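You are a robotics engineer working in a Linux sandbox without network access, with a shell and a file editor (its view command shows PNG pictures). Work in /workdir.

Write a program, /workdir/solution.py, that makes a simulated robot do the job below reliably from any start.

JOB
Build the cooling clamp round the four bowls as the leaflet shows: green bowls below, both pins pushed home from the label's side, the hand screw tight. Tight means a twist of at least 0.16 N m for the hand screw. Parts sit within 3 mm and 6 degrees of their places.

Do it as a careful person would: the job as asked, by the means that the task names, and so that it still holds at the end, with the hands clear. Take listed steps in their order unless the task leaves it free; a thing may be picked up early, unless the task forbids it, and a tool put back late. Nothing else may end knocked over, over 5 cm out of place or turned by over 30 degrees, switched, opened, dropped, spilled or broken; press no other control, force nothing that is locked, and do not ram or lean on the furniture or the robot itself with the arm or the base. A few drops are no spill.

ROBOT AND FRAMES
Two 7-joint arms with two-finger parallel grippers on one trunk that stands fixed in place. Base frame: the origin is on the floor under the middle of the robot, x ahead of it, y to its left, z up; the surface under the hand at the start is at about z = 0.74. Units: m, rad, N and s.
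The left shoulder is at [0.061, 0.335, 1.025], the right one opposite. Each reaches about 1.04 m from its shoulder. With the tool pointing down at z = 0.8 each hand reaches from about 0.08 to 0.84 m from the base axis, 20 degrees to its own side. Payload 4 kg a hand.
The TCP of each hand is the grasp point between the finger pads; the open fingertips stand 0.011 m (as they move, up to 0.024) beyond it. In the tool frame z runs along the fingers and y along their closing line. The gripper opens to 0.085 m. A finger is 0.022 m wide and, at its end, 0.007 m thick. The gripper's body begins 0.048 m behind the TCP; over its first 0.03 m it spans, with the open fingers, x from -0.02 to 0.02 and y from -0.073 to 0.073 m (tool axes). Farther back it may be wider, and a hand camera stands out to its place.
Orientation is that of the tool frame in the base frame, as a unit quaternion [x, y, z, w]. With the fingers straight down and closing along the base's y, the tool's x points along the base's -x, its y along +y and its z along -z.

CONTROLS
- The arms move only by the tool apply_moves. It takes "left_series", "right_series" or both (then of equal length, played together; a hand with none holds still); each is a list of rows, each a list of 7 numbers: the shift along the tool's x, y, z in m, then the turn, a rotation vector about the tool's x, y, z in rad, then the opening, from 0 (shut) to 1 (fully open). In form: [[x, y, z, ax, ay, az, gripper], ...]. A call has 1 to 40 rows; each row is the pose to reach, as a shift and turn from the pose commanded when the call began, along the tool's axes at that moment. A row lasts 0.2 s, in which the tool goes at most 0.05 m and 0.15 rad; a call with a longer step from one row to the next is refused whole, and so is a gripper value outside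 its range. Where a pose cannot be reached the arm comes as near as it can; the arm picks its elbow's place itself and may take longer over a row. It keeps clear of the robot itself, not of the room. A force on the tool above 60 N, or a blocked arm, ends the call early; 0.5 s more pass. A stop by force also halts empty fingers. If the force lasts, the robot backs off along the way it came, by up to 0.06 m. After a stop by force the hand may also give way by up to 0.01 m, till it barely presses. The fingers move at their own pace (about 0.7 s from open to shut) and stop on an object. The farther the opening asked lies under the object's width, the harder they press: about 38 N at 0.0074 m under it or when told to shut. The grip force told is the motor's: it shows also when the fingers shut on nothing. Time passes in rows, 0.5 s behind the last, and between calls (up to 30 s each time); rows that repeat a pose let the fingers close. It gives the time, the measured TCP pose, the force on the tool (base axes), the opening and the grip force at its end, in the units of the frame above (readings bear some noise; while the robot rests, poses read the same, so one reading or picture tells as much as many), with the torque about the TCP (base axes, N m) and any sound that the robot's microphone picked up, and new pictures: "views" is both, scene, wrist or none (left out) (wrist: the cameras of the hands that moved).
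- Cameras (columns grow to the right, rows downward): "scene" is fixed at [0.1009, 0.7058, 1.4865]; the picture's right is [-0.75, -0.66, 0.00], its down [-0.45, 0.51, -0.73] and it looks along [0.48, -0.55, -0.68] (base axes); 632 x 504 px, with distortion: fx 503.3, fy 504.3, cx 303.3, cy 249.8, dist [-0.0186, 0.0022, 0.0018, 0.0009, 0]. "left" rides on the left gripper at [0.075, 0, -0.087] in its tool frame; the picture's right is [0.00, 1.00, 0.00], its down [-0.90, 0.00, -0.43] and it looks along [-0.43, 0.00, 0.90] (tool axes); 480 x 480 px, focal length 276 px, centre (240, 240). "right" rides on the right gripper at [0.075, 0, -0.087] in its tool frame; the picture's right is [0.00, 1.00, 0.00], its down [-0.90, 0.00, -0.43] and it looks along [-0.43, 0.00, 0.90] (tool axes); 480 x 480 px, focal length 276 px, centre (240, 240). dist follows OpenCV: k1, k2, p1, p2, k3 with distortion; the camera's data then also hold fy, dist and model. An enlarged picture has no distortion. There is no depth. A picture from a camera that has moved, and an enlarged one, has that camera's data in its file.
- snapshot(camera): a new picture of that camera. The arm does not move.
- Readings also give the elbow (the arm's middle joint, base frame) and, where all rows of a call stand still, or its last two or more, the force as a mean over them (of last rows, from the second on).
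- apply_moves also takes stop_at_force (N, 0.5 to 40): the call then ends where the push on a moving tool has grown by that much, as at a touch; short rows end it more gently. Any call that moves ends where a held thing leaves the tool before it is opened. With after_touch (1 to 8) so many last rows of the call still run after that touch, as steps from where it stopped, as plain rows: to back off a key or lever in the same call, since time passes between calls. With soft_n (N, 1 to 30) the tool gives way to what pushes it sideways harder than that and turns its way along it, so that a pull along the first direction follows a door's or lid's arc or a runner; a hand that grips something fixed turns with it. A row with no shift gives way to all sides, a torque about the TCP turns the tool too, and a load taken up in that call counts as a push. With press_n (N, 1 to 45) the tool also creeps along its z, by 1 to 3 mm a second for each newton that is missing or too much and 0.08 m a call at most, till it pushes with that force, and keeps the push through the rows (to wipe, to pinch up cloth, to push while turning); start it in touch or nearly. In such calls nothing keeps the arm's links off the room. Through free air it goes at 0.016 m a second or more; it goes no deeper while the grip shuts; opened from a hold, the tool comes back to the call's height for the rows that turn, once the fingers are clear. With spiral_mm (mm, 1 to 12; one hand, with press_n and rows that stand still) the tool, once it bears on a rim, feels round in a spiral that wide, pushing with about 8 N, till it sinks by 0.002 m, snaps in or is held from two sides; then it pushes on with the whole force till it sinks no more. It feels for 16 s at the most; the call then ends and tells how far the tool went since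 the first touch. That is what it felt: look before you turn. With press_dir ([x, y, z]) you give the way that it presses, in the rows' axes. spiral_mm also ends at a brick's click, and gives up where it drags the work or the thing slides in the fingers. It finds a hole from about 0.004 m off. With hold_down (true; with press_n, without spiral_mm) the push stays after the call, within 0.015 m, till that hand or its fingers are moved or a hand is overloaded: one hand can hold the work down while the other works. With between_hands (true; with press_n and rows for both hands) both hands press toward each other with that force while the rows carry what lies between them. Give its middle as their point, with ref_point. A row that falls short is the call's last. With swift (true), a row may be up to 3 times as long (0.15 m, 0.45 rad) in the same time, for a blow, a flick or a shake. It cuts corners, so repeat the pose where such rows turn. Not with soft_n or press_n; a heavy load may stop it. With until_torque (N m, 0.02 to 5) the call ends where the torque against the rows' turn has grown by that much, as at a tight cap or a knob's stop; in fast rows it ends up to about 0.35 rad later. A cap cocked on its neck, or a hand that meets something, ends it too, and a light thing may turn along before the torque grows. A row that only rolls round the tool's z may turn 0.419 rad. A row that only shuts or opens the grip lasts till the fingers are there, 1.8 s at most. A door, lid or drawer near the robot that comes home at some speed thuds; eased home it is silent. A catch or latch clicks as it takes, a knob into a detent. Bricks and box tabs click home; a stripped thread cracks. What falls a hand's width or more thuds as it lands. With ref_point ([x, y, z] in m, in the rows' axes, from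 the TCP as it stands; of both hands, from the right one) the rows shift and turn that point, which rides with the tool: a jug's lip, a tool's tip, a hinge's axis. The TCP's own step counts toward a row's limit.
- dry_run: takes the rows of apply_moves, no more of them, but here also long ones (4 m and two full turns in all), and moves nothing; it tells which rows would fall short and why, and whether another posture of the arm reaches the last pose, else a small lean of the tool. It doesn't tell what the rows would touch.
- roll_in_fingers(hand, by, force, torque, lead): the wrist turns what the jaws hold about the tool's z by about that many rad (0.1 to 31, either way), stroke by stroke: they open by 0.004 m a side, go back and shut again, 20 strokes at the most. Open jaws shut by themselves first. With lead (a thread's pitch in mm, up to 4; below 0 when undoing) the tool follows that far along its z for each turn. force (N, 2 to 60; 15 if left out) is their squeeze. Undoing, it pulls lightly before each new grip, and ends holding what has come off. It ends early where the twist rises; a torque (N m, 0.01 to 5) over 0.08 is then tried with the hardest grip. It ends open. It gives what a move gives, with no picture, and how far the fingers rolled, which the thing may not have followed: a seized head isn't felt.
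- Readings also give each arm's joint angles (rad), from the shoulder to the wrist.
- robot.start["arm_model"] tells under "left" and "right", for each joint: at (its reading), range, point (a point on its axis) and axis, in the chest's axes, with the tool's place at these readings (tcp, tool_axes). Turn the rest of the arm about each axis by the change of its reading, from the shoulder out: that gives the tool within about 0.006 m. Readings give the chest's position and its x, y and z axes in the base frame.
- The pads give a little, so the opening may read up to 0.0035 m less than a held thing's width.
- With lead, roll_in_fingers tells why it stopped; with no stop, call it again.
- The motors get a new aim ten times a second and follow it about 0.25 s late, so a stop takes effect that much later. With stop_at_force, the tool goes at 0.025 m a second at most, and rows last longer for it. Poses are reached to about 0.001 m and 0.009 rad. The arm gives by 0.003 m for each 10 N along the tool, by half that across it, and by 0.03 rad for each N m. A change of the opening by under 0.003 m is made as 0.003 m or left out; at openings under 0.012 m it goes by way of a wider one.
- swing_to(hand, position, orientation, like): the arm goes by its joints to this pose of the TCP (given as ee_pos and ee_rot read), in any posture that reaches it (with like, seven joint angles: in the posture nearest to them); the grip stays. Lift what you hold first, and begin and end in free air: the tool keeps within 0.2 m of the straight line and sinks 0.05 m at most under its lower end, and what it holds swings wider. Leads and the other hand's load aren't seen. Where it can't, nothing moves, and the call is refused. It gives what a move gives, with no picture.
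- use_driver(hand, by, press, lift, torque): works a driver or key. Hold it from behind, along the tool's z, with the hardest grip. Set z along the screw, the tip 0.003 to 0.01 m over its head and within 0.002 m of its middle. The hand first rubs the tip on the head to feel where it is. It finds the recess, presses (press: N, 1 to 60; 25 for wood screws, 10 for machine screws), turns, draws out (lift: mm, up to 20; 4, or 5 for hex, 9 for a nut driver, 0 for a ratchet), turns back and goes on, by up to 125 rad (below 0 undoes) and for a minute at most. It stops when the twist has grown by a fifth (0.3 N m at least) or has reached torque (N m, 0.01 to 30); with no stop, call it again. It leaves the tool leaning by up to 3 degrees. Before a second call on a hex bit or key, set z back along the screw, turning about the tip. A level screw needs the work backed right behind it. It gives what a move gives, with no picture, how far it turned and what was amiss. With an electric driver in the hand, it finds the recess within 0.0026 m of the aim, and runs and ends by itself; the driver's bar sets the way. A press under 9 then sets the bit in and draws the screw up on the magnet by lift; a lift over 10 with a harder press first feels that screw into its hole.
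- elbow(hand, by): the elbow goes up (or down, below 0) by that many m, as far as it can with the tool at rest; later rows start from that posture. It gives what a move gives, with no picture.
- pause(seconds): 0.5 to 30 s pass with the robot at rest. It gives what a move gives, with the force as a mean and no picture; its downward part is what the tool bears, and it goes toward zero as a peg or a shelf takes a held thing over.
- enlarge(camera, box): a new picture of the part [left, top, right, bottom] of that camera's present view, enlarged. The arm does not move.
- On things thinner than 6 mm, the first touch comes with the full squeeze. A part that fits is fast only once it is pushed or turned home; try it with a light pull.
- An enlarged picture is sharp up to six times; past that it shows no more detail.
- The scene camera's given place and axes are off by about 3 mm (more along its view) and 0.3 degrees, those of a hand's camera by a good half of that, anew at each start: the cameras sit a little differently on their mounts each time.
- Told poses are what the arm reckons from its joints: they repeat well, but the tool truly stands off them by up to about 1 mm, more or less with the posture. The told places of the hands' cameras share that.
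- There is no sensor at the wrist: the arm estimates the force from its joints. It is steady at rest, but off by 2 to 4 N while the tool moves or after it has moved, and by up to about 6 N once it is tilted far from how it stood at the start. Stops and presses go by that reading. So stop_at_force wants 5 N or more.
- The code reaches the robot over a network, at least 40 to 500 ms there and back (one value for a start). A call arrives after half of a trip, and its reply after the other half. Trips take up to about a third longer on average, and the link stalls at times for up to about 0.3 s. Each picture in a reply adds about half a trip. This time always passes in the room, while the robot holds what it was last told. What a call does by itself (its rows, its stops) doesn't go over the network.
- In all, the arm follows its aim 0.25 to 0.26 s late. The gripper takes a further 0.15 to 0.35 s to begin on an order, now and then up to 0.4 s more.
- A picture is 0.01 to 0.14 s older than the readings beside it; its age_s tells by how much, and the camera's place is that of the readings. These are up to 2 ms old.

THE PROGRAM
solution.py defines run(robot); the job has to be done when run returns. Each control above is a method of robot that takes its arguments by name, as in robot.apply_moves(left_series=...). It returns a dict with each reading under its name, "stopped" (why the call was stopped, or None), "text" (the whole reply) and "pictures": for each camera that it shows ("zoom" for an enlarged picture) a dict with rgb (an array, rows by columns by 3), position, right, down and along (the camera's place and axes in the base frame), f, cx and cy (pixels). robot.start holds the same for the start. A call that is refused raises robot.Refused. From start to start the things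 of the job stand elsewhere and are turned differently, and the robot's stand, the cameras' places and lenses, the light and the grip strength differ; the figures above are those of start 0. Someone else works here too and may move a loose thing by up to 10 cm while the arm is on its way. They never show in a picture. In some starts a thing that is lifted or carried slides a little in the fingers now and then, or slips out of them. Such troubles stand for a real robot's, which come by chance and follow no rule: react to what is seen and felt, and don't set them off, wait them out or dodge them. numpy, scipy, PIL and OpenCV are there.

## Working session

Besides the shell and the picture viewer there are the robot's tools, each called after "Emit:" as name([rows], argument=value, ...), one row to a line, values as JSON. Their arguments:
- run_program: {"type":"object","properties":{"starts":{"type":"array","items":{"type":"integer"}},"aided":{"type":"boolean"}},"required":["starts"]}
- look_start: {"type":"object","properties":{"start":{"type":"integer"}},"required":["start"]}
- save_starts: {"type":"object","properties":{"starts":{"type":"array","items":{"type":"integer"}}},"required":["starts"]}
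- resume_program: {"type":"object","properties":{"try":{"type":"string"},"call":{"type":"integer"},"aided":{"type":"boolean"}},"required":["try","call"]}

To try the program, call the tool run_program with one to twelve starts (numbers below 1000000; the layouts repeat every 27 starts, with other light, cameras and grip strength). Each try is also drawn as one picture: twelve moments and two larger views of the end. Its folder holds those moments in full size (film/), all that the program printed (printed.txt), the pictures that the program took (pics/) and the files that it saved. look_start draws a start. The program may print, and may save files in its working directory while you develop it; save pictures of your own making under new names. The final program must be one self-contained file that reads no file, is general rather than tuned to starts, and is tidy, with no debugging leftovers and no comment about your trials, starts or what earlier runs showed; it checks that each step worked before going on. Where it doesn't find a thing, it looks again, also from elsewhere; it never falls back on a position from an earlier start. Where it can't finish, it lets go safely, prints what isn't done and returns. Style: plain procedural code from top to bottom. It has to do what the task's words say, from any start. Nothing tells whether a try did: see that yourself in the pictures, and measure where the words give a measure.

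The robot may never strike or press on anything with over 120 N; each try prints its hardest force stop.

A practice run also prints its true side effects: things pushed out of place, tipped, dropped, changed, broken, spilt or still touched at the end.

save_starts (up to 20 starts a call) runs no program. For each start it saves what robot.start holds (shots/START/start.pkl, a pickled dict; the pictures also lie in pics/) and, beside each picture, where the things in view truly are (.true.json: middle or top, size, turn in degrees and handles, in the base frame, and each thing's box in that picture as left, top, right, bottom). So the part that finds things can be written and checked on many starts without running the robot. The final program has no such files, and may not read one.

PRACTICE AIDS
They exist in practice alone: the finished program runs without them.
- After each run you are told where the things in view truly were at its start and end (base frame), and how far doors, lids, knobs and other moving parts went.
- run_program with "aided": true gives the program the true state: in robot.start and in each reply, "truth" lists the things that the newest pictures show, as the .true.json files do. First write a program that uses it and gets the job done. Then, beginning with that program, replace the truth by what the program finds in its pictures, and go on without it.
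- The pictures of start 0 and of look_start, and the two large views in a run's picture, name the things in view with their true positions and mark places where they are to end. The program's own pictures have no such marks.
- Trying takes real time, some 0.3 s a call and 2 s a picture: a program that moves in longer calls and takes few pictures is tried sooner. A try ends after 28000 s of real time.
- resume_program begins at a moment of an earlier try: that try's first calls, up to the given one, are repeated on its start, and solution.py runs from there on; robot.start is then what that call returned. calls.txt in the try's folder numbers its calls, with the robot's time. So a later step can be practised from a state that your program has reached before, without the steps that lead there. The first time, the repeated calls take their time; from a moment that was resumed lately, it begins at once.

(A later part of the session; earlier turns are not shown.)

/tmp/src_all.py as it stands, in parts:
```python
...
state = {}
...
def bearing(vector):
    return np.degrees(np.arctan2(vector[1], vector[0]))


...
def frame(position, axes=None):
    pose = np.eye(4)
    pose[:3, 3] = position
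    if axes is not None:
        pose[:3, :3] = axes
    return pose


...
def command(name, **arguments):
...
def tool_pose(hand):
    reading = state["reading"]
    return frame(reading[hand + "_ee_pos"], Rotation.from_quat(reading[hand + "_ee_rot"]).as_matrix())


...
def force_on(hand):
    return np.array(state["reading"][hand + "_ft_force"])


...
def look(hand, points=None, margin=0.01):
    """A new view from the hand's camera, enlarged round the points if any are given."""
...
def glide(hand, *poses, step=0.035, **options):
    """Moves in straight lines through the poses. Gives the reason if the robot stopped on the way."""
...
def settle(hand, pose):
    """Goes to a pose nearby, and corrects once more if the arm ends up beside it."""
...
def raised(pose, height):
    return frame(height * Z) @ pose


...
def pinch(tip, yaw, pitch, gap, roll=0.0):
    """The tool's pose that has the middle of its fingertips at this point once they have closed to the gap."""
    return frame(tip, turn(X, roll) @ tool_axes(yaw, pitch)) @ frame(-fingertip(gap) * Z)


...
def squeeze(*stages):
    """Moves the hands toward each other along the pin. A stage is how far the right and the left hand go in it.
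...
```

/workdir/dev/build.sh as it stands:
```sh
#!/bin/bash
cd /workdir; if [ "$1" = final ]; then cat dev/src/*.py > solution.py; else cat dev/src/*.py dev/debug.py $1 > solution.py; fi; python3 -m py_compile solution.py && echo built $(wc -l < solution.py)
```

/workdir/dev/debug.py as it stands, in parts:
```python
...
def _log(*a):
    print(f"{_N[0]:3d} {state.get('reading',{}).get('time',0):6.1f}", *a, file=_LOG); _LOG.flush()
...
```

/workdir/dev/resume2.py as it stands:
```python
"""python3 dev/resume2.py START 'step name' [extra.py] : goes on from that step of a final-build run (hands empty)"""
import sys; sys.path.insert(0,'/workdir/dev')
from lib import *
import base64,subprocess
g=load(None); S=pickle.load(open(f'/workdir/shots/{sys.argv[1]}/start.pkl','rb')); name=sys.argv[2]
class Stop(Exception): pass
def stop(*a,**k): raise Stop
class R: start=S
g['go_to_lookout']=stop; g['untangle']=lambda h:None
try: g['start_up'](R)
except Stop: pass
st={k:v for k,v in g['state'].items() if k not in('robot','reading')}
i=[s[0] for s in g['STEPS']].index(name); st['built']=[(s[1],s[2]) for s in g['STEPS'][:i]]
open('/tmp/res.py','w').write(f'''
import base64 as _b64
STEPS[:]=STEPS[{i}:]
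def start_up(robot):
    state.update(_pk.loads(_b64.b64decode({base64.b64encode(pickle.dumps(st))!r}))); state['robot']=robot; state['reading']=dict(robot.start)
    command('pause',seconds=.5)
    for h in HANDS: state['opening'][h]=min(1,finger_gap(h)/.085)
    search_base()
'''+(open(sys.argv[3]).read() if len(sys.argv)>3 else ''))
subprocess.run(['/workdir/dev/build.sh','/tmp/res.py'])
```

```bash
cd /workdir && cat dev/src/f_steps.py
```

```text
# ---------------------------------------------------------------- picking parts up

# For each kind of part: the opening with which to come, and the least and most gap while it is held.
GAPS = {"rod": (0.026, 0.007, 0.013), "green bowl": (0.0255, 0.003, 0.016), "gold bowl": (0.0255, 0.003, 0.016),
        "former": (0.06, 0.031, 0.04), "yoke": (0.047, 0.028, 0.036), "pin": (0.027, 0.0095, 0.016),
        "screw": (0.06, 0.031, 0.043)}


def levelled(pose):
    """The pose without its turn about its own axis."""
    lean = np.cross(Z, pose[:3, 2])
    return frame(pose[:3, 3], turn(lean / (np.linalg.norm(lean) + 1e-9), tilt(pose)))


def lengthwise(pose):
    """A frame on a lying part with x toward its tip and y level."""
    across = unit(np.cross(Z, -pose[:3, 2]))
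    return frame(pose[:3, 3], np.array([-pose[:3, 2], across, np.cross(-pose[:3, 2], across)]).T)


def end_for_end(rod):
    return rod @ frame(0.075 * Z, turn(X, 180))


def pinch(tip, yaw, pitch, gap, roll=0.0):
    """The tool's pose that has the middle of its fingertips at this point once they have closed to the gap."""
    return frame(tip, turn(X, roll) @ tool_axes(yaw, pitch)) @ frame(-fingertip(gap) * Z)


def holds_of(thing, hand):
    """The ways for a hand to take hold of a thing so that it can build it in: (cost, tool pose)."""
    kind, pose, side = thing["kind"], thing["pose"], SIDE[hand]
    if kind == "rod" and abs(pose[2, 2]) > 0.8:
        top = carry(pose if pose[2, 2] > 0 else end_for_end(pose), 0.068 * Z)
        return [(abs(yaw) / 40, frame(top, tool_axes(yaw, 20))) for yaw in range(-90, 91, 15)]
    if kind == "rod":
        return [(cost + 40 * (pose[2, 3] - end[2, 3]).clip(0), lengthwise(end) @ pinch(tip, yaw, pitch, 0.01))
                for end in (pose @ frame(0.075 * Z), end_for_end(pose) @ frame(0.075 * Z))
                for cost, tip, yaw, pitch in ((0, (0.0165, 0, 0.0041), 180, -50), (1, (0.018, 0, 0.0027), 180, -40),
                                              (2, (0.019, 0, 0.001), 0, 30), (2, (0.019, 0, 0.001), 180, -30))]
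    if kind == "pin":
        grips = [(0, -0.0115, -0.0062, 25), (1, -0.0125, -0.0042, 8), (2, -0.0075, -0.002, 22)]
        return [(cost, lengthwise(pose) @ pinch((x, 0, z), 0, pitch, 0.013))
                for cost, x, z, pitch in grips if not stands_on_head(pose)]
    if kind == "screw" and tilt(pose) > 35:
        return [(0, lengthwise(pose) @ pinch((0.013, 0, -0.005), yaw, pitch, 0.038))
                for yaw, pitch in ((0, 58), (180, -58))]
    if kind == "screw":
        poses = [pose @ frame(0.007 * Z, tool_axes(yaw, 15)) @ frame(-0.002 * X) for yaw in range(0, 360, 60)]
        return [(abs(lean_and_yaw(hand, hold)[1]) / 60, hold) for hold in poses]
    if kind == "yoke":
        return [(abs(pitch + 25) / 10, pose @ pinch(-0.0075 * Z, yaw, pitch, 0.032))
                for yaw in (90, -90) for pitch in (-25, -35)]
    if kind == "former":
        return [(abs(yaw) / 60, levelled(pose) @ frame(-0.002 * Z, tool_axes(yaw, 12))) for yaw in range(-120, 121, 15)]
    rims = [frame(0.062 * heading(angle) + 0.0005 * Z, tool_axes(angle - 90 * side, 0, -48 * side))
            for angle in range(0, 360, 10)]
    return [(abs(wrapped(bearing(rim[:3, 3]) - 180)) / 120, levelled(pose) @ rim @ frame(-0.0015 * Z)) for rim in rims]


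def makeshift_holds_of(thing, hand):
    """Ways to take hold of a part that are only good for moving it into the open."""
    kind, pose = thing["kind"], thing["pose"]
    if kind == "pin" and stands_on_head(pose):
        return [(0, pinch(carry(pose, 0.006 * Z), yaw, -50, 0.013)) for yaw in range(0, 360, 15)]
    if kind == "yoke":
        lying, spots = pose @ frame(-0.004 * Z, turn(Z, 90)), np.linspace(-0.11, 0.11, 5)
    elif kind in LYING and abs(pose[2, 2]) < 0.85:
        lying = lengthwise(pose)
        spots = {"rod": (-0.005, -0.02, -0.0375, -0.055, -0.07), "pin": (-0.017, -0.009), "screw": (0, 0.007)}[kind]
    else:
        return []
    return [(abs(pitch) / 30 + abs(roll) / 10, lying @ pinch((x, 0, z), yaw, pitch, GAPS[kind][1], roll))
            for x, yaw, roll in itertools.product(spots, (0, 180), (-30, -15, 0, 15, 30))
            for z, pitch in ((-0.003, 0), (-0.001, 20), (-0.001, -20))]


def builders(kind):
    """The hands that may build a part in. The left one is needed behind the yoke while a pin goes in."""
    return ["right"] if kind == "pin" else HANDS


def plan_grasp(thing):
    """Gives the hand, its pose, and the function that lists the holds among which that pose is."""
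    kind, pose = thing["kind"], thing["pose"]
    left_of_base = pose[1, 3] - state["base"][1, 3]
    nearer = "left" if left_of_base > (-0.06 if kind == "yoke" or "bowl" in kind else 0.06) else "right"
    solids = obstacles(thing) + [s for s in state["holders"] if flat(s.mean(0) - middle_of(kind, pose)) > 0.008]
    for holds, hands in ((holds_of, builders(kind)), (makeshift_holds_of, HANDS)):
        options = [(cost + 3 * (hand != nearer), hand, hold) for hand in hands for cost, hold in holds(thing, hand)]
        with contextlib.suppress(RuntimeError):
            return *best_option(options, GAPS[kind][0], solids, 0.04), holds
    raise RuntimeError(f"no hand gets at the {kind}")


def gripping(hand, kind):
    return GAPS[kind][1] < finger_gap(hand) < GAPS[kind][2]


def held_pose(hand):
    return tool_pose(hand) @ state["load"][hand]["pose"]


def held_solids(hand):
    return solids_of(state["load"][hand]["kind"], held_pose(hand))


def check_load(hand):
    load = state["load"][hand]
    if load and finger_gap(hand) < 0.002:
        state["lost"][load["kind"]] = middle_of(load["kind"], held_pose(hand))
        state["load"][hand] = None
        raise RuntimeError(f"the {load['kind']} has slipped out of the fingers")


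def centred_between_pads(kind, in_hand):
    """Closing fingers bring a part's axis into their middle plane."""
    axis = in_hand[:3, 1 if kind == "yoke" else 2]
    swing = np.cross(axis, unit(axis * [1, 0, 1]))
    return frame(in_hand[:3, 3] * [1, 0, 1], Rotation.from_rotvec(swing).as_matrix() @ in_hand[:3, :3])


def fetch(thing):
    """Looks at a thing from close by and takes hold of it. Gives the hand that holds it."""
    kind = thing["kind"]
    hand, grasp, holds = plan_grasp(thing)
    state["opening"][hand] = GAPS[kind][0] / 0.085
    aside = 0.045 * np.sign(grasp[2, 1] + 0.2 * (grasp[:3, 1] @ (tool_pose(hand) - grasp)[:3, 3]))
    views = []
    for offset in ((-0.03, aside, -0.09), (-0.03, 0, -0.06)):
        travel(hand, with_room(hand, within_reach(hand, raised(grasp @ frame(offset), 0.015))))
        views.append(look_at(hand, thing, 0.015))
    if not (measure(views[1:], thing, 0.005, GOOD_FIT - 0.2) and measure(views, thing, 0.003, GOOD_FIT - 0.17)):
        raise RuntimeError(f"the {kind} is no longer where it was")
    grasp = min((hold for _, hold in holds(thing, hand)), key=lambda hold: np.linalg.norm(hold - grasp), default=None)
    if grasp is None or not is_at(hand, grasp, 0.2, 40):
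        raise RuntimeError(f"the {kind} does not lie as it did")

    glide(hand, grasp @ frame(-0.04 * Z), step=0.02)
    settle(hand, grasp @ frame(-0.032 * Z))
    glide(hand, grasp, step=0.004, stop_at_force=10)
    arrived = is_at(hand, grasp, 0.005, 3)
    if arrived:
        set_gap(hand, 0)
    if not arrived or not gripping(hand, kind):
        set_gap(hand, GAPS[kind][0])
        glide(hand, grasp @ frame(-0.05 * Z), step=0.015)
        raise RuntimeError(f"the fingers did not get hold of the {kind}")

    in_hand = np.linalg.inv(tool_pose(hand)) @ thing["pose"]
    if kind == "rod" and np.linalg.norm(in_hand[:3, 3]) < np.linalg.norm(end_for_end(in_hand)[:3, 3]):
        in_hand = end_for_end(in_hand)
    if "bowl" not in kind:
        in_hand = centred_between_pads(kind, in_hand)
    forget(thing)
    state["load"][hand] = {"kind": kind, "pose": in_hand, "taken at": tool_pose(hand),
                           "tries left": 3 if holds is holds_of else 0}
    return hand


def lift(hand):
    glide(hand, raised(tool_pose(hand), 0.04), step=0.008)
    check_load(hand)


def lower(hand, goal, force=9):
    """Goes down to the goal gently. Gives how far above it the tool stopped."""
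    glide(hand, goal, step=0.002, stop_at_force=force)
    check_load(hand)
    return tool_pose(hand)[2, 3] - goal[2, 3]


def relax(hand):
    """Gives way until the hand hardly presses on anything."""
    for _ in range(4):
        if np.linalg.norm(force_on(hand)) > 6:
            glide(hand, frame(0.0004 * force_on(hand)) @ tool_pose(hand), step=0.003)


def let_go(hand, retreat):
    """Opens the fingers a little and draws the hand back."""
    state["load"][hand] = None
    set_gap(hand, finger_gap(hand) + 0.014)
    glide(hand, frame(retreat) @ tool_pose(hand), step=0.01)


def leave_lying(hand):
    """Lets go of a part that is to be found and taken anew."""
    kind = state["load"][hand]["kind"]
    state["lost"][kind] = middle_of(kind, held_pose(hand))
    let_go(hand, 0.01 * Z - 0.04 * tool_pose(hand)[:3, 2])


def awkwardness(thing):
    """The cost of the easiest hold on a thing with which it can be built in."""
    return min([10] + [cost + strain(hand, hold) for hand in builders(thing["kind"])
                       for cost, hold in holds_of(thing, hand)])


def set_down(hand):
    """Sets the held part down where it has room and is easy to take again, the way up that it was before.

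    Only a pin that stood on its head is laid on its side.
    """
    load, points = state["load"][hand], loaded_hand_points(hand)
    axes = load["taken at"][:3, :3]
    if load["kind"] == "pin" and stands_on_head(load["taken at"] @ load["pose"]):
        axes = axes @ turn(Y, -90)
    board = state["surroundings"][0].mean(0)
    spots = board + np.array(list(itertools.product(np.linspace(-0.1, 0.1, 5), np.linspace(-0.39, 0.39, 20), [0])))
    clutter = np.vstack(obstacles()[len(SURROUNDINGS):] + state["holders"] + [drum(0.07, 0, 0, state["base"][:3, 3])])
    room = np.linalg.norm(spots[:, None, :2] - clutter[:, :2], axis=2).min(1).clip(0, 0.09)
    costs = 2 * np.linalg.norm(spots - tool_pose(hand)[:3, 3], axis=1) + 60 * (0.09 - room)
    options = []
    for number, yaw in itertools.product(np.argsort(costs)[:40], range(0, 360, 30)):
        pose = frame(0 * Z, turn(Z, yaw) @ axes)
        pose[:2, 3] = (spots[number] - middle_of(load["kind"], pose @ load["pose"]))[:2]
        pose[2, 3] = state["board"] - carry(pose, points)[:, 2].min()
        if strain(hand, pose) < 3:
            cost = costs[number] + abs(lean_and_yaw(hand, pose)[1]) / 90
            options.append((cost + awkwardness(thing_at(load["kind"], pose @ load["pose"])), hand, pose))
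    pose = best_option(options, finger_gap(hand) + 0.014, obstacles() + state["holders"])[1]
    travel(hand, raised(pose, 0.025))
    lower(hand, raised(pose, -0.008), 6)
    leave_lying(hand)


def drag_clear(hand):
    """Slides the held yoke over the board to where the things round it are lowest."""
    heights, around = free_heights(), carry(held_pose(hand), surface_points(drum(0.1, 0, 0.001) * [0.7, 1.3, 1]))
    shift = min((0.05 * heading(angle) for angle in range(0, 360, 30)),
                key=lambda shift: nearest(heights, ((around + shift)[:, :2] - CORNER) / CELL).mean())
    glide(hand, frame(shift + 0.002 * Z) @ tool_pose(hand), step=0.005, stop_at_force=12)
    leave_lying(hand)


# ---------------------------------------------------------------- seeing how a part sits in the fingers

# Ever larger slides between the pads. Each has a handicap, the drop (m) and the swing (degrees) from which
# the fit starts, and the shift and the swing that it may add.
SLIDES = [(0, 0, 0, 0.0012, 1), (0.06, 0, 0, 0.004, 4), (0.12, 0, 0, 0.009, 9)] + [
    (0.13, drop, swing, 0.0025, 4) for drop in np.arange(-0.01, 0.026, 0.005) for swing in range(-24, 25, 8)]


def look_at_load(hand):
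    view = behind_obstacles(look(hand, held_solids(hand), 0.015))
    check_load(hand)
    return view


def look_past_load(hand):
    return behind(look(hand), held_solids(hand))


def look_from_side(hand):
    """The other hand's view of the held part, shifted so that both cameras agree on where the base is."""
    helper, thing = other(hand), thing_at(state["load"][hand]["kind"], held_pose(hand))
    across_pads = tool_pose(hand)[:3, 1]
    yaws = [yaw for yaw in np.arange(-50, 51, 25) - 90 * SIDE[helper] if abs(heading(yaw) @ across_pads) > 0.7]
    go_to_see(helper, thing, 0.3, (45, 55), yaws, range(-90, 91, 45))
    seen, support = fit_base(behind(look(helper), solids_of_hand(hand)), state["base"], 0.004)
    view = look_at(helper, thing, 0.03)
    view["eye"] += (state["base"] - seen)[:3, 3] * (support > GOOD_FIT)
    return behind(behind_obstacles(view), solids_of_hand(hand))


def fit_load(hand, views, slides, needed):
    """Takes the held part's pose from the views, with as small a slide as will do. Tells whether it shows there."""
    load, tool, supposed = state["load"][hand], tool_pose(hand), held_pose(hand)
    kind, (x, y, z), pads = load["kind"], tool[:3, :3].T, carry(tool, 0.012 * Z)
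    best = needed
    for handicap, drop, swung, shift, swing in slides:
        if best < 1 - handicap:
            pose = frame(pads + drop * (y[2] * y - Z), turn(y, swung)) @ frame(-pads) @ supposed
            turns = {"screw": [15 * pose[:3, 2]], "yoke": [0.5 * Z], "former": [x], "pin": [Z], "rod": [0.5 * x]}
            ways = freedoms([shift * x, shift * z, (0.002 if "bowl" in kind else 0.0005) * y],
                            [swing * y] + turns.get(kind, [(1 + swing) * x, 3 * z]))
            ways[:, :3] += np.cross(ways[:, 3:], pose[:3, 3] - pads)
            pose, support = fit_part(views, kind, pose, ways)
            if support - handicap > best:
                best, load["pose"] = support - handicap, np.linalg.inv(tool) @ pose
    return best > needed


def measure_load(hand, doubt=False):
    """Finds how the part sits in the fingers now. A thin one that may have slid also needs a look from the side."""
    kind, views = state["load"][hand]["kind"], []
    if kind in ("rod", "pin"):
        if not doubt and fit_load(hand, [look_at_load(hand)], SLIDES[:1], 0.8):
            return
        glide(hand, raised(tool_pose(hand), 0.02 * (kind == "rod")), step=0.01)
        with contextlib.suppress(RuntimeError):
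            views.append(look_from_side(hand))
    views.append(look_at_load(hand))
    if not fit_load(hand, views, SLIDES, 0.5):
        raise RuntimeError(f"it does not show how the {kind} sits in the fingers")
    if len(views) > 1:
        fit_load(hand, views[1:], SLIDES[:1], 0.5)


# ---------------------------------------------------------------- bringing parts to their places
# A place is the pose that a part is to have in the base's frame.

def tool_for(hand, place):
    """The tool's pose that puts the held part at a place."""
    return state["base"] @ place @ np.linalg.inv(state["load"][hand]["pose"])
< truncated lines 309-382 >
...2 * Z)
    glide(hand, raised(tool_pose(hand), 0.025))


def stack_offset(view):
    """How far the view shows the top bowl's rim off the base's middle, or None if it does not show."""
    place = [place for kind, place in state["built"] if "bowl" in kind][-1]
    ways = freedoms([0.003 * X, 0.003 * Y, 0.002 * Z], [X, Y])
    rim, support = fit_part([behind(view, built_solids(["rod"]))], "gold bowl", state["base"] @ place, ways)
    return (rim - state["base"])[:3, 3] * [1, 1, 0] if support > GOOD_FIT else None


def put_former(hand, place):
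    """Presses the former into the bowls, and centres their stack by stirring it with the former.

    The former has some play in the bowls, so an inward spiral leaves the stack behind at the spiral's middle.
    """
    hover(hand, place, 0.05, 0)
    settle(hand, raised(aim_for(hand, place), 0.028))
    measure_load(hand)
    goal = aim_for(hand, place)
    settle(hand, raised(goal, 0.024))
    height = lower(hand, raised(goal, -0.01), 15) - 0.01
    settle(hand, raised(goal, 0.028))
    measure_load(hand)
    goal = raised(aim_for(hand, place), height)
    settle(hand, raised(goal, 0.005))
    radii = np.r_[np.linspace(0.003, 0.007, 6), np.linspace(0.007, 0.0025, 60), 0]
    spiral = [frame(radius * heading(30 * i) + 0.005 * Z) @ goal for i, radius in enumerate(radii)]
    for rows in (spiral[:34], spiral[34:]):
        glide(hand, *rows, step=0.005)
    settle(hand, raised(goal, 0.003))
    let_go(hand, 0.04 * Z)


def put_yoke(hand, place):
    hover(hand, frame(-0.045 * X) @ place, 0.045, 90 * SIDE[hand], spins=(0, 180))
    place = place @ frame(0 * Z, turn(Z, 180 * (held_pose(hand)[:3, 0] @ state["base"][:3, 0] < 0)))
    thread_on(hand, place, 0.034, tool_for)


def back_up_yoke(place):
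    """Presses the yoke down on its posts with the left hand, and then sets the fingers against its far side.

    They stand astride the spot where the pin comes out.
    """
    fork = state["base"] @ frame((0.0275, *place[1:3, 3]), tool_axes(180, 0, 30)) @ frame(-0.003 * Z)
    on_top = frame(state["base"][:3, :3] @ (-0.0275, -0.65 * place[1, 3], 0.02)) @ fork
    behind_tip = frame(0.022 * state["base"][:3, 0]) @ fork
    state["opening"]["left"] = 0.013 / 0.085
    travel("left", raised(on_top, 0.02))
    lower("left", raised(on_top, -0.004), 8)
    glide("left", raised(on_top, 0.025), raised(behind_tip, 0.045), raised(behind_tip, 0.015), step=0.02)
    settle("left", behind_tip)
    settle("left", fork)
    if not is_at("left", fork, 0.003, 3):
        raise RuntimeError("the left hand does not get behind the yoke")


def leave_yoke():
    away = frame(0.024 * state["base"][:3, 0]) @ tool_pose("left")
    glide("left", away, raised(away, 0.05), step=0.012)
    park("left")


def squeeze(*stages):
    """Moves the hands toward each other along the pin. A stage is how far the right and the left hand go in it.

    The arms give like springs, so to go a little farther than the parts allow is to push harder.
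    """
    ends = np.cumsum([(0, 0), *stages], axis=0)
    path = np.vstack([np.linspace(a, b, 2 + int(np.abs(b - a).max() / 0.003))[1:] for a, b in zip(ends, ends[1:])])
    rows = {hand + "_series": rows_for(hand, [frame(-SIDE[hand] * way * state["base"][:3, 0]) @ tool_pose(hand)
                                              for way in [*ways, ways[-1]]])
            for hand, ways in zip(("right", "left"), path.T)}
    command("apply_moves", **rows)


def drive_pin(distance, give):
    """Pushes the pin in by the distance and then against its seat, and takes the load off again."""
    squeeze((0.008, 0.008), (distance, 0), (give - 0.008, give - 0.008))
    squeeze((-give, -give))


def start_pin(place):
    """Lines the held pin up and pushes it with little force, until its tip is seen to be in the tenon."""
    for attempt in range(4):
        settle("right", aim_for("right", frame((-0.052, 0, 0.001)) @ place))
        if attempt == 3 or not fit_load("right", [look_at_load("right")], SLIDES[:1], 0.6):
            raise RuntimeError("the pin does not go into the tenon")
        update_base(look_past_load("right"))
        settle("right", aim_for("right", frame(-0.047 * X) @ place))
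        if attempt:
            glide("right", aim_for("right", frame(-0.036 * X) @ place), step=0.003, stop_at_force=6)
            feel_for_hole("right", state["base"][:3, 0])
        squeeze((0.009, 0), (0.008, 0.008), (0.008, 0))
        squeeze((-0.006, -0.008))
        check_load("right")
        if update_base(look_past_load("right")):
            fit_load("right", [look_at_load("right")], SLIDES[:3], 0.6)
            if in_tenon(held_pose("right")):
                return
        glide("right", frame(-0.015 * state["base"][:3, 0]) @ tool_pose("right"), step=0.003)


def put_pin(hand, place):
    """Pushes the pin most of the way in by its head, and then home with the fingertips."""
    hover(hand, frame(-0.063 * X) @ place, 0.004, 0, spins=range(0, 360, 5), doubt=True)
    try:
        back_up_yoke(place)
        start_pin(place)
        drive_pin((aim_for(hand, place) - tool_pose(hand))[:3, 3] @ state["base"][:3, 0] - 0.012, 0.008)
        let_go(hand, 0.03 * Z)
        press_home(place, 0.022)
    finally:
        leave_yoke()


def press_home(place, give):
    """Feels for the head of a pin that is in its tenon with the shut fingertips, and presses it home."""
    ahead = state["base"][:3, 0]
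    home = state["base"] @ pinch(place[:3, 3] + (-0.0285, 0, -0.004), 0, 15, 0)
    start = frame(-0.046 * ahead) @ home
    state["opening"]["right"] = 0.0
    glide("right", raised(start, 0.03), raised(start, 0.025), step=0.012)
    settle("right", start)
    glide("right", home, step=0.004, stop_at_force=6)
    drive_pin((home - tool_pose("right"))[:3, 3] @ ahead, give)
    away = frame(-0.01 * ahead) @ tool_pose("right")
    glide("right", away, raised(away, 0.04), step=0.01)


def press_pin(place):
    """Presses a pin that stands out of its tenon, harder than the first time."""
    park("left")
    travel("right", state["base"] @ frame(place[:3, 3] + (-0.08, 0, 0.05), tool_axes(0, 15)))
    try:
        back_up_yoke(place)
        press_home(place, 0.028)
    finally:
        leave_yoke()


def put_screw(hand, place):
    hover(hand, place, 0.025, 0)
    thread_on(hand, place, 0.013, aim_for)


# ---------------------------------------------------------------- checking the work

# How far a part may be seen off its place: sideways (m), in height (m) and in lean (degrees).
# The former centres and levels the bowls later on.
TOLERANCE = {"rod": (0.0025, 0.004, 5), "green bowl": (0.007, 0.007, 9), "gold bowl": (0.007, 0.007, 9),
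             "former": (0.002, 0.005, 4), "yoke": (0.003, 0.006, 3), "pin": (0.0022, 0.004, 5),
             "screw": (0.003, 0.005, 6)}


def in_place(thing, place, slack=0.0):
    kind, pose = thing["kind"], np.linalg.inv(state["base"]) @ thing["pose"]
    miss = middle_of(kind, pose) - middle_of(kind, place)
    sideways, height, lean = TOLERANCE[kind]
    leans = tilt(np.linalg.inv(place) @ pose)
    if kind == "rod":
        leans = min(leans, 180 - leans)
    return flat(miss) < sideways + slack and abs(miss[2]) < height + slack and leans < lean


def inspect(hand, kind, place):
    """Looks at a part that has just been put at its place. Gives it as it is found there, and the view."""
    thing = thing_at(kind, state["base"] @ place)
    state["things"].append(thing)
    try:
        go_to_see(hand, thing, 0.22 if kind in ("yoke", "rod") else 0.18, (30,) if kind == "rod" else (0,))
        view = behind(look(hand), solids_of(kind, thing["pose"]))
        if not update_base(view) and not find_base(view):
            search_base()
    finally:
        forget(thing)
    thing["pose"] = state["base"] @ place
    view = look_at(hand, thing, 0.025 if kind in ("former", "pin") else 0.012)
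    if not measure([view], thing, 0.004, GOOD_FIT - 0.1):
        state["lost"][kind] = thing["pose"][:3, 3]
        raise RuntimeError(f"the {kind} does not show at its place")
    state["things"].append(thing)
    return thing, view


def stack_centred(view, slack):
    offset = stack_offset(view)
    return offset is not None and flat(offset) < 0.0016 + slack


# ---------------------------------------------------------------- the steps of the leaflet

def build_in(kind, place, put):
    """Fetches a part and puts it in, again and again until a look shows it in its place. Tells whether it is."""
    hand, thing = builders(kind)[0], None
    for attempt in range(12):
        state["whim"], slack = 0.3 * attempt, min(0.0003 * attempt, 0.0008)
        try:
            if not state["load"][hand]:
                thing = thing or search(kind, place) or search(kind, place)
                if thing is None:
                    return False
                if kind != "former" and in_place(thing, place, slack):
                    break
                if kind == "pin" and in_tenon(thing["pose"]):
                    hand = "right"
                    press_pin(place)
                    forget(thing)
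                else:
                    hand = fetch(thing)
                    if kind == "yoke" and state["load"][hand]["tries left"] == 0:
                        drag_clear(hand)
                        thing = None
                        continue
                    lift(hand)
            load, thing = state["load"][hand], None
            if load and load["tries left"] == 0:
                set_down(hand)
                continue
            if load:
                load["tries left"] -= 1
                put(hand, place)
            thing, view = inspect(hand, kind, place)
            if in_place(thing, place, slack) and (kind != "former" or stack_centred(view, slack)):
                break
            print(f"The {kind} is not quite in its place.")
        except RuntimeError as trouble:
            print(f"Trying again: {trouble}.")
            if thing:
                state["lost"][kind] = middle_of(kind, thing["pose"])
                forget(thing)
            thing = None
    else:
        return False
    forget(thing)
    state["built"].append((kind, place))
    state["whim"] = 0.0
    return True


def turn_knob(height):
    """Turns the hand screw in, with the TCP this high over the base. Gives the hand and whether it is tight."""
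    grasps = [(0, hand, state["base"] @ frame(height * Z, tool_axes(90 * SIDE[hand]))) for hand in HANDS]
    hand, grasp = best_option(grasps, 0.06, [], 0.03)
    state["opening"][hand] = 0.06 / 0.085
    travel(hand, raised(grasp, 0.04))
    if not update_base(look(hand)):
        raise RuntimeError("the base does not show under the hand screw")
    grasp[:2, 3] = state["base"][:2, 3]
    settle(hand, raised(grasp, 0.02))
    glide(hand, grasp, step=0.004, stop_at_force=10)
    settle(hand, grasp)
    for _ in range(8):
        stopped = command("roll_in_fingers", hand=hand, by=20, force=25, lead=1.5, torque=0.28)["stopped"]
        if stopped:
            break
    set_gap(hand, 0.062)
    glide(hand, raised(tool_pose(hand), 0.05), step=0.01)
    return hand, "torque asked for" in (stopped or "")


def tighten_screw():
    """Turns the knob until the twist is well over what counts as tight, and checks that the screw has gone down."""
    state["built"] = [(kind, place) for kind, place in state["built"] if kind != "screw"]
    place, top = frame(0.116 * Z), 0.125
    for attempt in range(4):
        state["whim"] = float(attempt)
        try:
            hand, tight = turn_knob(top + 0.007)
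            screw = inspect(hand, "screw", place)[0]
            forget(screw)
            if tight and in_place(screw, place):
                return True
            top = np.clip((screw["pose"] - state["base"])[2, 3], 0.116, 0.125)
        except RuntimeError as trouble:
            print(f"Trying again: {trouble}.")
    return False


STEPS = ([(f"rod {i + 1}", "rod", frame(SOCKETS[i]), put_rod) for i in range(4)]
         + [(f"bowl {i + 1}", "green bowl" if i < 2 else "gold bowl", frame((0.0328 + 0.0042 * i) * Z), put_bowl)
            for i in range(4)]
         + [("former", "former", frame(0.074 * Z), put_former), ("yoke", "yoke", frame(0.096 * Z), put_yoke)]
         + [(f"pin {i + 1}", "pin", frame(POSTS[i] + (-0.016, 0, 0.1), turn(Y, -90)), put_pin) for i in range(2)]
         + [("hand screw", "screw", frame(0.125 * Z), put_screw)])


def start_up(robot):
    """Calibrates the cameras, unwinds the wrists, and finds the base and as many of the parts as show."""
    start = robot.start
    chest = frame(start["chest position"], np.transpose(start["chest axes"]))
    state.update(robot=robot, reading=dict(start), camera={}, base=None, things=[], built=[], holders=[], lost={},
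                 surroundings=[], load=dict.fromkeys(HANDS), opening=dict.fromkeys(HANDS, 1.0), board=0.752, whim=0.0,
                 area=((0.3, 0.86), (-0.6, 0.75)), dice=np.random.default_rng(0),
                 shoulder={hand: carry(chest, start["arm_model"][hand]["point"][1]) for hand in HANDS})
    calibrated = {hand: calibrate_camera(hand, start["pictures"][hand]) for hand in HANDS}
    base_shows = any(find_base(hand_view(hand, start["pictures"][hand])) for hand in HANDS)
    for hand in filter(wrist_wound_up, HANDS):
        untangle(hand)
    if not base_shows:
        search_base()
    state["surroundings"] = [carry(state["base"], solid) for solid in SURROUNDINGS]
    state["area"] = state["base"][:2, 3:] + [(-0.22, 0.31), (-0.55, 0.58)]
    for number, (hand, pose) in enumerate(lookouts()):
        if number < 3 or number < 8 and any(map(missing, COUNT)):
            with contextlib.suppress(RuntimeError):
                go_to_lookout(hand, pose)
                if not calibrated[hand]:
                    calibrated[hand] = calibrate_camera(hand, command("snapshot", camera=hand)["pictures"][hand])
                take_stock(hand, COUNT)
    for thing in state["things"]:
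        if thing["kind"] in HOLDERS:
            foot = middle_of(thing["kind"], thing["pose"]) * [1, 1, 0] + state["board"] * Z
            state["holders"].append(HOLDERS[thing["kind"]] + foot)


def run(robot):
    not_done = [name for name, *_ in STEPS] + ["tightening the hand screw"]
    try:
        start_up(robot)
        for _, kind, place, put in STEPS:
            if not build_in(kind, place, put):
                break
            not_done.pop(0)
        if len(not_done) == 1 and tighten_screw():
            not_done.pop(0)
    except RuntimeError as trouble:
        print(f"Giving up: {trouble}.")
    for hand in sorted(HANDS, key=lambda hand: not state["load"][hand]):
        with contextlib.suppress(RuntimeError):
            if state["load"][hand]:
                set_down(hand)
        with contextlib.suppress(RuntimeError):
            park(hand)
    print("Not done: " + ", ".join(not_done) + "." if not_done else "The clamp is built and the hand screw is tight.")
```

```bash
cd /workdir && sed -n 305,385p dev/src/f_steps.py; cat dev/debug.py; sed -n 440,500p runs/036_start270030/calls.txt | cut -c1-220; ls runs | tail -15
```

```text
def tool_for(hand, place):
    """The tool's pose that puts the held part at a place."""
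    return state["base"] @ place @ np.linalg.inv(state["load"][hand]["pose"])


def aim_for(hand, place):
    """The tool's pose that puts a round held part at a place, turned about its axis as it is now."""
    offset = (state["base"] @ place)[:3, :3].T @ held_pose(hand)[:3, :3]
    spin = np.degrees(np.arctan2(offset[1, 0] - offset[0, 1], offset[0, 0] + offset[1, 1]))
    return tool_for(hand, place @ frame(0 * Z, turn(Z, spin)))


def hover(hand, place, height, yaw, spins=range(0, 360, 10), solids=None, doubt=False):
    """Brings the held part above its place, with the hand's yaw near the one asked, and measures part and base."""
    load = state["load"][hand]
    for _ in range(4):
        poses = [tool_for(hand, place @ frame(0 * Z, turn(Z, spin))) for spin in spins]
        options = [(min(abs(lean_and_yaw(hand, pose)[1] - yaw) / 25, 5) + 4 * abs(pose[2, 1]), hand, pose)
                   for pose in poses]
        travel(hand, raised(best_option(options, finger_gap(hand) + 0.014, solids or obstacles())[1], height))
        view = look_past_load(hand)
        if update_base(view):
            supposed = np.vstack(solids_of(load["kind"], load["pose"]))
            measure_load(hand, doubt)
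            if np.abs(np.vstack(solids_of(load["kind"], load["pose"])) - supposed).max() < 0.008:
                return
        elif not find_base(view):
            search_base()
    raise RuntimeError("the part and the base do not hold still")


def feel_for_hole(hand, direction):
    rows = [[0.0] * 6 + [state["opening"][hand]]] * 5
    command("apply_moves", **{hand + "_series": rows}, press_n=12, spiral_mm=5,
            press_dir=list(direction @ tool_pose(hand)[:3, :3]))
    check_load(hand)


def thread_on(hand, place, depth, aim):
    """Lowers the held part into its hole or over its tenons, which it first meets `depth` above its place."""
    for attempt in range(3):
        settle(hand, raised(aim(hand, place), depth + 0.007))
        measure_load(hand, doubt=attempt > 0)
        goal = aim(hand, place)
        settle(hand, raised(goal, depth + 0.004))
        short = lower(hand, raised(goal, -0.002)) - 0.002
        if short > 0.6 * depth and attempt > 0:
            feel_for_hole(hand, -Z)
            short = tool_pose(hand)[2, 3] - goal[2, 3]
        if short < min(0.4 * depth, 0.005 + 0.003 * attempt):
            let_go(hand, 0.04 * Z)
            return
        glide(hand, raised(tool_pose(hand), max(depth + 0.008 - short, 0.008)), step=0.005)
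        check_load(hand)
        update_base(look_past_load(hand))
    raise RuntimeError("the part does not go down to its place")


def put_rod(hand, place):
    load = state["load"][hand]
    hover(hand, place, 0.05, 0, doubt=tilt(load["taken at"] @ load["pose"]) > 20)
    thread_on(hand, place, 0.024, aim_for)


def put_bowl(hand, place):
    """The finger under the rim cannot follow into a bowl below, so later bowls are let go a little higher."""
    above_rods = 0.112 - place[2, 3]
    posts_and_rods = solids_of("base", state["base"])[1:5] + built_solids(["rod"])
    hover(hand, place, above_rods + 0.006, 100 * SIDE[hand], solids=posts_and_rods)
    settle(hand, raised(aim_for(hand, place), above_rods - 0.023))
    measure_load(hand)
    goal = aim_for(hand, place)
    settle(hand, raised(goal, above_rods - 0.025))
    if lower(hand, raised(goal, 0.02 if built_solids(["green bowl"]) else 0.003), 7) > 0.012:
        lift(hand)
        raise RuntimeError("something is in the bowl's way")
    let_go(hand, 0.035 * unit((tool_pose(hand) - state["base"])[:3, 3] * [1, 1, 0]) + 0.02 * Z)
    glide(hand, raised(tool_pose(hand), 0.025))




# ===== development wrapper (not part of the final program) =====
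import pickle as _pk, time as _tm, traceback as _tb, sys as _sys
_LOG = open('log.txt', 'w'); _V = []; _N = [0]
_NAME = {'base':'clamp base','rod':'guide rod','green bowl':'green foil bowl','gold bowl':'gold foil bowl','former':'wooden former','yoke':'yoke bar','pin':'locking pin','screw':'hand screw'}
_CEN = {'base':(0,0,.053),'rod':(0,0,.0375),'green bowl':(0,0,-.0155),'gold bowl':(0,0,-.0155),'former':(0,0,-.028),'yoke':(0,0,-.007),'pin':(0,0,-.016),'screw':(0,0,-.021)}
def _f(v, k=1000, d=1): return '[' + ' '.join(f'{x*k:.{d}f}' for x in np.ravel(v)) + ']'
def _log(*a):
    print(f"{_N[0]:3d} {state.get('reading',{}).get('time',0):6.1f}", *a, file=_LOG); _LOG.flush()
def _who(n=2, d=3):
    f = _sys._getframe(n); out = []
    while f and len(out) < d:
        if not f.f_code.co_name.startswith(('_', '<')): out.append(f.f_code.co_name)
        f = f.f_back
    return '<'.join(out)
_truth = [[]]; _LIMIT = 950
_command = command
def _cmd(name, **a):
    _N[0] += 1
    if _N[0] > _LIMIT: raise SystemError('call limit')
    r = _command(name, **a)
    if r.get('truth'): _truth[0] = r['truth']
    if name in ('snapshot', 'enlarge'): return r
    extra = [l for l in r['text'].split('\n') if l and not l.startswith(('left_','right_','chest','time','truth','every row','left joints','right joints'))]
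    if name == 'dry_run':
        if extra: _log('dry', extra)
        return r
    h = a.get('hand') or ('left' if 'left_series' in a else 'right')
    t = tool_pose(h)
    _log(h[0].upper(), _who(), len(a.get(h+'_series', ())), _f(t[:3,3]), 'yaw %.0f' % lean_and_yaw(h, t)[1], 'F', _f(force_on(h),1), 'gap %.1f/%.0f' % (finger_gap(h)*1000, r[h+'_grip_force']), ('J' + _f(r[h+'_joint angles'],1,1)) if 'travel' in _who() or name != 'apply_moves' else '', ('!! %s' % extra) if extra else '')
    if 'left_series' in a and 'right_series' in a:
        _log('R', '(both)', _f(tool_pose('right')[:3,3]), 'F', _f(force_on('right'),1), 'gap %.1f' % (finger_gap('right')*1000))
        if _SPY:
            _N[0] += 1; T = _command('snapshot', camera='scene').get('truth') or []
            _log('   truth', [(t['name'][-4:], _f(t['centre'],1000,0), t['yaw'], t['tilt']) for t in T if t['name'] in ('clamp base', 'locking pin')])
    return r
_SPY = False
command = _cmd
_hand_view = hand_view
def _hv(hand, picture):
    v = _hand_view(hand, picture); v['id'] = len(_V); v['truth'] = _truth[0]
    _V.append(dict(picture={k: (cv2.imencode('.png', x)[1] if k == 'rgb' else x) for k, x in picture.items()}, hand=hand, tool=tool_pose(hand), gap=finger_gap(hand), truth=_truth[0], who=_who(2, 5), call=_N[0], fits=[],
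                   state=_pk.loads(_pk.dumps({k: ([{a: (b.__name__ if callable(b) else b) for a, b in t.items() if a != 'views'} for t in x] if k == 'things' else x) for k, x in state.items() if k not in ('robot', 'reading')}))))
    return v
hand_view = _hv
_fit_part = fit_part
def _fp(views, kind, pose, ways, outline=None):
    p, s = _fit_part(views, kind, pose, ways, outline)
    c = carry(p, _CEN[kind]); T = [t for t in views[-1].get('truth') or [] if t['name'] == _NAME[kind]]
    e = ''
    if T:
        t = min(T, key=lambda t: np.linalg.norm(c - t['centre'])); e = f"err {_f(c - t['centre'])} truth {_f(t['centre'],1000,0)} y{t['yaw']:.0f} t{t['tilt']}"
    who = _who(2, 4)
    if not (who.startswith('measure<take_stock') and views[-1]['f'] < 280 ):
        _log('   fit', kind, who, 'v', [v.get('id') for v in views], 'sup %.2f' % s, 'moved', _f(p[:3,3] - pose[:3,3]), '%.1fdeg' % np.degrees(Rotation.from_matrix(p[:3,:3] @ pose[:3,:3].T).magnitude()), 'tilt %.1f' % tilt(p), e)
    for v in views:
        if 'id' in v: _V[v['id']]['fits'].append((kind, (outline or LOOKS[kind][0]).__name__, pose, p, s, ways, who))
    return p, s
fit_part = _fp
_CK = {}
def _snap(): return _pk.loads(_pk.dumps({k: ([{a: (b.__name__ if callable(b) else b) for a, b in t.items()} for t in x] if k == 'things' else {a: b for a, b in x.items() if a not in ('pictures', 'truth')} if k == 'reading' else x) for k, x in state.items() if k != 'robot'}))
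_build_in = build_in
def _bi(kind, place, put):
    name = next(s[0] for s in STEPS if s[2] is place)
    _CK[_N[0]] = (name, _snap()); _pk.dump(_CK, open('ck.pkl', 'wb'))
    _log('=====', name); _STEP[0] = name
    r = _build_in(kind, place, put)
    _log('===== result', name, r)
    return r
build_in = _bi; _STEP = [None]
_print = print
def _pr(*a, **k):
    if 'file' not in k: _log('PRINT', *a)
    _print(*a, **k)
print = _pr
_run = run
def run(robot):
    t0 = _tm.time(); c0 = _tm.process_time()
    try: _run(robot)
    except Exception:
        _log(_tb.format_exc()); _print(_tb.format_exc()[-600:])
    _log('END real %.0f cpu %.0f views %d' % (_tm.time() - t0, _tm.process_time() - c0, len(_V)))
    _pk.dump(_V, open('views.pkl', 'wb'))
440 706.2 s apply_moves
441 708.2 s apply_moves
442 709.5 s apply_moves
443 710.5 s apply_moves
444 712.9 s apply_moves
445 716.8 s apply_moves
446 719.1 s apply_moves
447 721.1 s apply_moves
448 723.5 s apply_moves
449 729.1 s apply_moves
450 731.0 s apply_moves
451 731.2 s dry_run
452 736.8 s apply_moves
453 738.2 s apply_moves
454 738.3 s snapshot
455 738.5 s enlarge
456 744.2 s apply_moves
457 745.6 s apply_moves
458 751.2 s apply_moves
459 753.1 s apply_moves
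460 756.5 s apply_moves
461 759.0 s apply_moves
462 760.2 s apply_moves
463 761.1 s apply_moves
464 762.3 s apply_moves
465 764.2 s apply_moves
466 765.6 s apply_moves
467 766.5 s apply_moves
468 769.4 s apply_moves
469 771.6 s apply_moves
470 774.3 s apply_moves
471 776.3 s apply_moves
472 778.5 s apply_moves
473 784.2 s apply_moves
474 786.1 s apply_moves
475 786.3 s dry_run
476 791.9 s apply_moves
477 793.3 s apply_moves
478 793.4 s snapshot
479 793.5 s enlarge
480 799.2 s apply_moves
481 800.3 s apply_moves
482 806.0 s apply_moves
483 807.9 s apply_moves
484 811.3 s apply_moves
485 813.8 s apply_moves
486 815.0 s apply_moves
487 816.1 s apply_moves
488 817.8 s apply_moves
489 819.1 s apply_moves
490 822.2 s apply_moves
491 824.1 s apply_moves
492 826.9 s apply_moves
493 828.8 s apply_moves
494 831.0 s apply_moves
495 836.6 s apply_moves
496 838.6 s apply_moves
497 838.7 s dry_run
498 844.4 s apply_moves
499 845.7 s apply_moves
500 845.8 s snapshot
030_start131
035_start125
035_start71028
036_start270024
036_start270025
036_start270026
036_start270027
036_start270028
036_start270029
036_start270030
036_start270031
036_start270032
036_start270033
036_start270034
036_start270035
```

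```bash
cd /workdir && cat dev/src/b_models.py; grep -n "def update_base" -A22 dev/src/*.py;  grep -n "def in_tenon" -A12 dev/src/*.py
```

```text
# ---------------------------------------------------------------- outlines of the parts

SOCKETS = np.array([[1, -1, 0], [1, 1, 0], [-1, 1, 0], [-1, -1, 0]]) * 0.0515
POSTS = np.array([[0, -0.102, 0], [0, 0.102, 0]])
LABEL = (-0.0609, 0, -0.0003)


def pads_outline(eye):
    """The open finger pads in the tool's frame."""
    edges = []
    for side in (1, -1):
        shape = [((0.011, 0.0490, 0.0076), (0.011, 0.0435, 0.0076)),
                 ((0.007, 0.0423, 0.0098), (-0.007, 0.0423, 0.0098)),
                 ((-0.011, 0.0429, 0.006), (-0.011, 0.0429, -0.022)),
                 ((0.011, 0.0442, 0.007), (0.011, 0.0442, -0.025)),
                 ((0.011, 0.0494, 0.007), (0.011, 0.0494, -0.025)),
                 ((0.011, 0.0495, -0.0265), (0.011, 0.0445, -0.0265))]
        edges += [edge(np.multiply(a, (1, side, 1)), np.multiply(b, (1, side, 1)), ANY, 10) for a, b in shape]
    return np.vstack(edges)


def base_outline(eye):
    """Origin: the middle of the plate's top. The label is on the side of -x."""
    edges = [prism_ends(eye, rectangle(0 * Z, 0.0716, 0.1215, BLUE, 0.007), -0.010, -0.0006),
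             rectangle(LABEL, 0.0072, 0.0351, PALE_ON_BLUE, 0.007)]
    edges += [circle(socket + 0.0228 * Z, 0.005, DARK, 10) for socket in SOCKETS]
    edges += [rectangle(post + 0.1155 * Z, 0.0078, 0.0078, ANY, 0.0045) for post in POSTS]
    return np.vstack(edges)


def rod_outline(eye):
    """Origin: the middle of the lower end."""
    return np.vstack([cylinder_sides(eye, 0.005, 0.001, 0.074, ANY, 16),
                      prism_ends(eye, circle(0 * Z, 0.0047, ANY, 24), 0.0004, 0.0746)])


def standing_rod_outline(eye):
    """A rod in its holder."""
    return np.vstack([cylinder_sides(eye, 0.005, 0.03, 0.074, ANY, 5), circle(0.0745 * Z, 0.0048, PALE, 20),
                      circle(0.0247 * Z, 0.013, ANY, 16)])


def green_outline(eye):
    """Origin: the middle of the rim."""
    return circle(0 * Z, 0.0656, GREEN, 72)


def gold_outline(eye):
    return circle(0 * Z, 0.0656, YELLOW, 72)


def former_outline(eye):
    """Origin: the middle of the knob's top."""
    return np.vstack([circle(-0.027 * Z, 0.052, ANY, 56), circle(0 * Z, 0.0168, ANY, 24)])


def yoke_outline(eye):
    """Origin: the middle of the top face, with y along the bar."""
    edges = [prism_ends(eye, rectangle(0 * Z, 0.0159, 0.1196, RED, 0.0065), -0.0138, -0.0003),
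             circle(0 * Z, 0.0112, BRASS_ON_RED, 20)]
    return np.vstack(edges + [rectangle(post, 0.0087, 0.0087, ANY, 0.005) for post in POSTS])


def pin_outline(eye):
    """Origin: where the shaft leaves the head. The tip is on the side of -z."""
    return np.vstack([prism_ends(eye, circle(0 * Z, 0.0062, YELLOW, 20), 0.0002, 0.0168),
                      cylinder_sides(eye, 0.0064, 0, 0.016, YELLOW, 6),
                      cylinder_sides(eye, 0.003, -0.045, -0.004, ANY, 13),
                      prism_ends(eye, circle(0 * Z, 0.0011, ANY, 10), -0.0499, -0.049)[5:]])


def screw_outline(eye):
    """Origin: the middle of the knob's top, with a lobe along x."""
    lobes = 0.0185 + 0.00136 * np.cos(np.arange(72) * np.pi / 6)
    return prism_ends(eye, circle(0 * Z, lobes, BLACK, 72), -0.0123, -0.0013)


def fallen_screw_outline(eye):
    """A screw on its side, whose lobes may point any way."""
    return np.vstack([prism_ends(eye, circle(0 * Z, 0.0186, BLACK, 28), -0.0123, -0.0013),
                      cylinder_sides(eye, 0.0186, -0.0123, -0.0013, BLACK, 3),
                      cylinder_sides(eye, 0.004, -0.041, -0.026, ANY, 6)])


# ---------------------------------------------------------------- the room that the parts take up

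def drum(radius, bottom, top, centre=0 * Z, top_radius=None):
    return np.vstack([circle(centre + bottom * Z, radius, ANY, 16),
                      circle(centre + top * Z, top_radius or radius, ANY, 16)])[:, :3]


def block(low, high):
    return np.array(np.meshgrid(*zip(low, high))).reshape(3, -1).T


BOWL_SOLID = [drum(0.039, -0.033, 0.001, top_radius=0.068)]
SOLIDS = {
    "base": [block((-0.072, -0.122, -0.01), (0.072, 0.122, 0))]
            + [block(post - (0.012, 0.012, 0), post + (0.012, 0.012, 0.082)) for post in POSTS]
            + [block(post + (-0.008, -0.008, 0.082), post + (0.008, 0.008, 0.116)) for post in POSTS]
            + [drum(0.011, 0, 0.024, socket) for socket in SOCKETS],
    "rod": [drum(0.0055, 0, 0.075)],
    "green bowl": BOWL_SOLID,
    "gold bowl": BOWL_SOLID,
    "former": [drum(0.036, -0.056, -0.027, top_radius=0.053), drum(0.0185, -0.027, 0)],
    "yoke": [block((-0.016, y, -0.014), (0.016, y + 0.04, 0)) for y in np.arange(-0.12, 0.1, 0.04)],
    "pin": [drum(0.007, 0, 0.018), drum(0.0035, -0.05, 0)],
    "screw": [drum(0.02, -0.014, 0), drum(0.0045, -0.042, -0.014)],
}


# The board, and the room behind it that is left to the leaflet, as they lie round the base at first.
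SURROUNDINGS = [block((-0.09, -0.45, -0.03), (0.24, 0.45, -0.01))] + [
    np.vstack([block((0.244 + 0.02 * i, -0.3, -0.03), (0.44, 0.3, 0.038 * i - 0.022)) for i in (step, step + 1)])
    for step in range(7)]
HOLDERS = {"rod": drum(0.013, 0, 0.025), "screw": drum(0.011, 0, 0.02),
           "pin": block((-0.012, -0.008, 0), (0.012, 0.008, 0.015))}


def solids_of(kind, pose):
    return [carry(pose, points) for points in SOLIDS[kind]]


def middle_of(kind, pose):
    return np.vstack(solids_of(kind, pose)).mean(0)


def fingertip(gap):
    """How far the fingertips stand beyond the TCP."""
    return 0.0235 - 0.0125 * (gap / 0.085) ** 1.7


def finger_solids(gap):
    """The fingers and the palm in the tool's frame."""
    inner, tip = gap / 2, fingertip(gap)
    pad = block((-0.0115, inner, tip - 0.038), (0.0115, inner + 0.0075, tip))
    back = np.vstack([block((-0.008, inner + 0.005, tip - 0.014), (0.008, inner + 0.014, tip - 0.008)),
                      block((-0.014, inner, tip - 0.052), (0.014, inner + 0.022, tip - 0.036))])
    links = np.vstack([block((-0.02, inner, tip - 0.05), (0.02, inner + 0.033, tip - 0.047)),
                       block((-0.02, 0.005, -0.075), (0.02, 0.064 + 0.11 * gap, -0.06))])
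    palm = block((-0.02, -0.03, -0.075), (0.02, 0.03, -0.048))
    return [part * [1, side, 1] for part in (pad, back, links) for side in (1, -1)] + [palm]


def hand_solids(gap):
    """The gripper with its camera and the wrist."""
    return finger_solids(gap) + [block((0.03, -0.046, -0.125), (0.098, 0.046, -0.083)), drum(0.046, -0.2, -0.085)]
dev/src/e_stock.py:324:def update_base(view):
dev/src/e_stock.py-325-    """Takes the base's pose from the view, and tells whether that shows it about where it was."""
dev/src/e_stock.py-326-    for reach, needed in ((0.004, GOOD_FIT - 0.1), (0.012, GOOD_FIT)):
dev/src/e_stock.py-327-        pose, support = fit_base(view, state["base"], reach)
dev/src/e_stock.py-328-        if support > needed:
dev/src/e_stock.py-329-            state["base"] = pose
dev/src/e_stock.py-330-            return True
dev/src/e_stock.py-331-    return False
dev/src/e_stock.py:91:def in_tenon(pin):
dev/src/e_stock.py-92-    """Whether a pin at this pose has its tip well inside one of the tenons."""
dev/src/e_stock.py-93-    tip = carry(np.linalg.inv(state["base"]) @ pin, -0.05 * Z)
dev/src/e_stock.py-94-    return 0 < tip[0] < 0.05 and np.hypot(abs(tip[1]) - 0.102, tip[2] - 0.1) < 0.007
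dev/src/e_stock.py-95-
dev/src/e_stock.py-96-
dev/src/e_stock.py-97-def ground_under(points):
dev/src/e_stock.py-98-    """The height of the plate, the board or the table under each of the points."""
dev/src/e_stock.py-99-    heights = np.full(len(points), state["board"] - 0.012)
dev/src/e_stock.py-100-    for solid in (state["surroundings"][0], solids_of("base", state["base"])[0]):
dev/src/e_stock.py-101-        faces = faces_of(solid)
dev/src/e_stock.py-102-        over = np.all((points * [1, 1, 0] + solid[:, 2].mean() * Z) @ faces[:, :3].T + faces[:, 3] < -0.002, axis=1)
dev/src/e_stock.py-103-        heights[over] = solid[:, 2].max()
```

```bash
cd /workdir && cat > /tmp/ex_pin.py <<'EOF'
_SPY = True
def press_home(place, give):
    ahead = state["base"][:3, 0]
    home = state["base"] @ pinch(place[:3, 3] + (-0.0285, 0, -0.004), 0, 15, 0)
    start = frame(-0.046 * ahead) @ home
    state["opening"]["right"] = 0.0
    glide("right", raised(start, 0.03), raised(start, 0.025), step=0.012)
    settle("right", start)
    _log('home', _f(home[:3,3]), 'base', _f(state['base'][:3,3]), bearing(ahead))
    glide("right", home, step=0.004, stop_at_force=6)
    command('snapshot', camera='scene'); look('right'); look('left')
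    d = (home - tool_pose("right"))[:3, 3] @ ahead
    for give in (0.028, 0.034):
        squeeze((0.008, 0.008), (d, 0), (give - 0.008, give - 0.008))
        command('pause', seconds=0.6); _log('mean F', _f(force_on('left'),1), _f(force_on('right'),1), state['reading']['left_elbow'], state['reading']['right_elbow'])
        command('enlarge', camera='scene', box=[180,130,420,370]); look('right'); look('left')
        squeeze((-give, -give))
        d = (home - tool_pose("right"))[:3, 3] @ ahead
    away = frame(-0.01 * ahead) @ tool_pose("right")
    glide("right", away, raised(away, 0.04), step=0.01)
    raise SystemError('stop')
EOF
python3 dev/resume2.py 270030 'pin 2' /tmp/ex_pin.py
```

```text
built 1993
```

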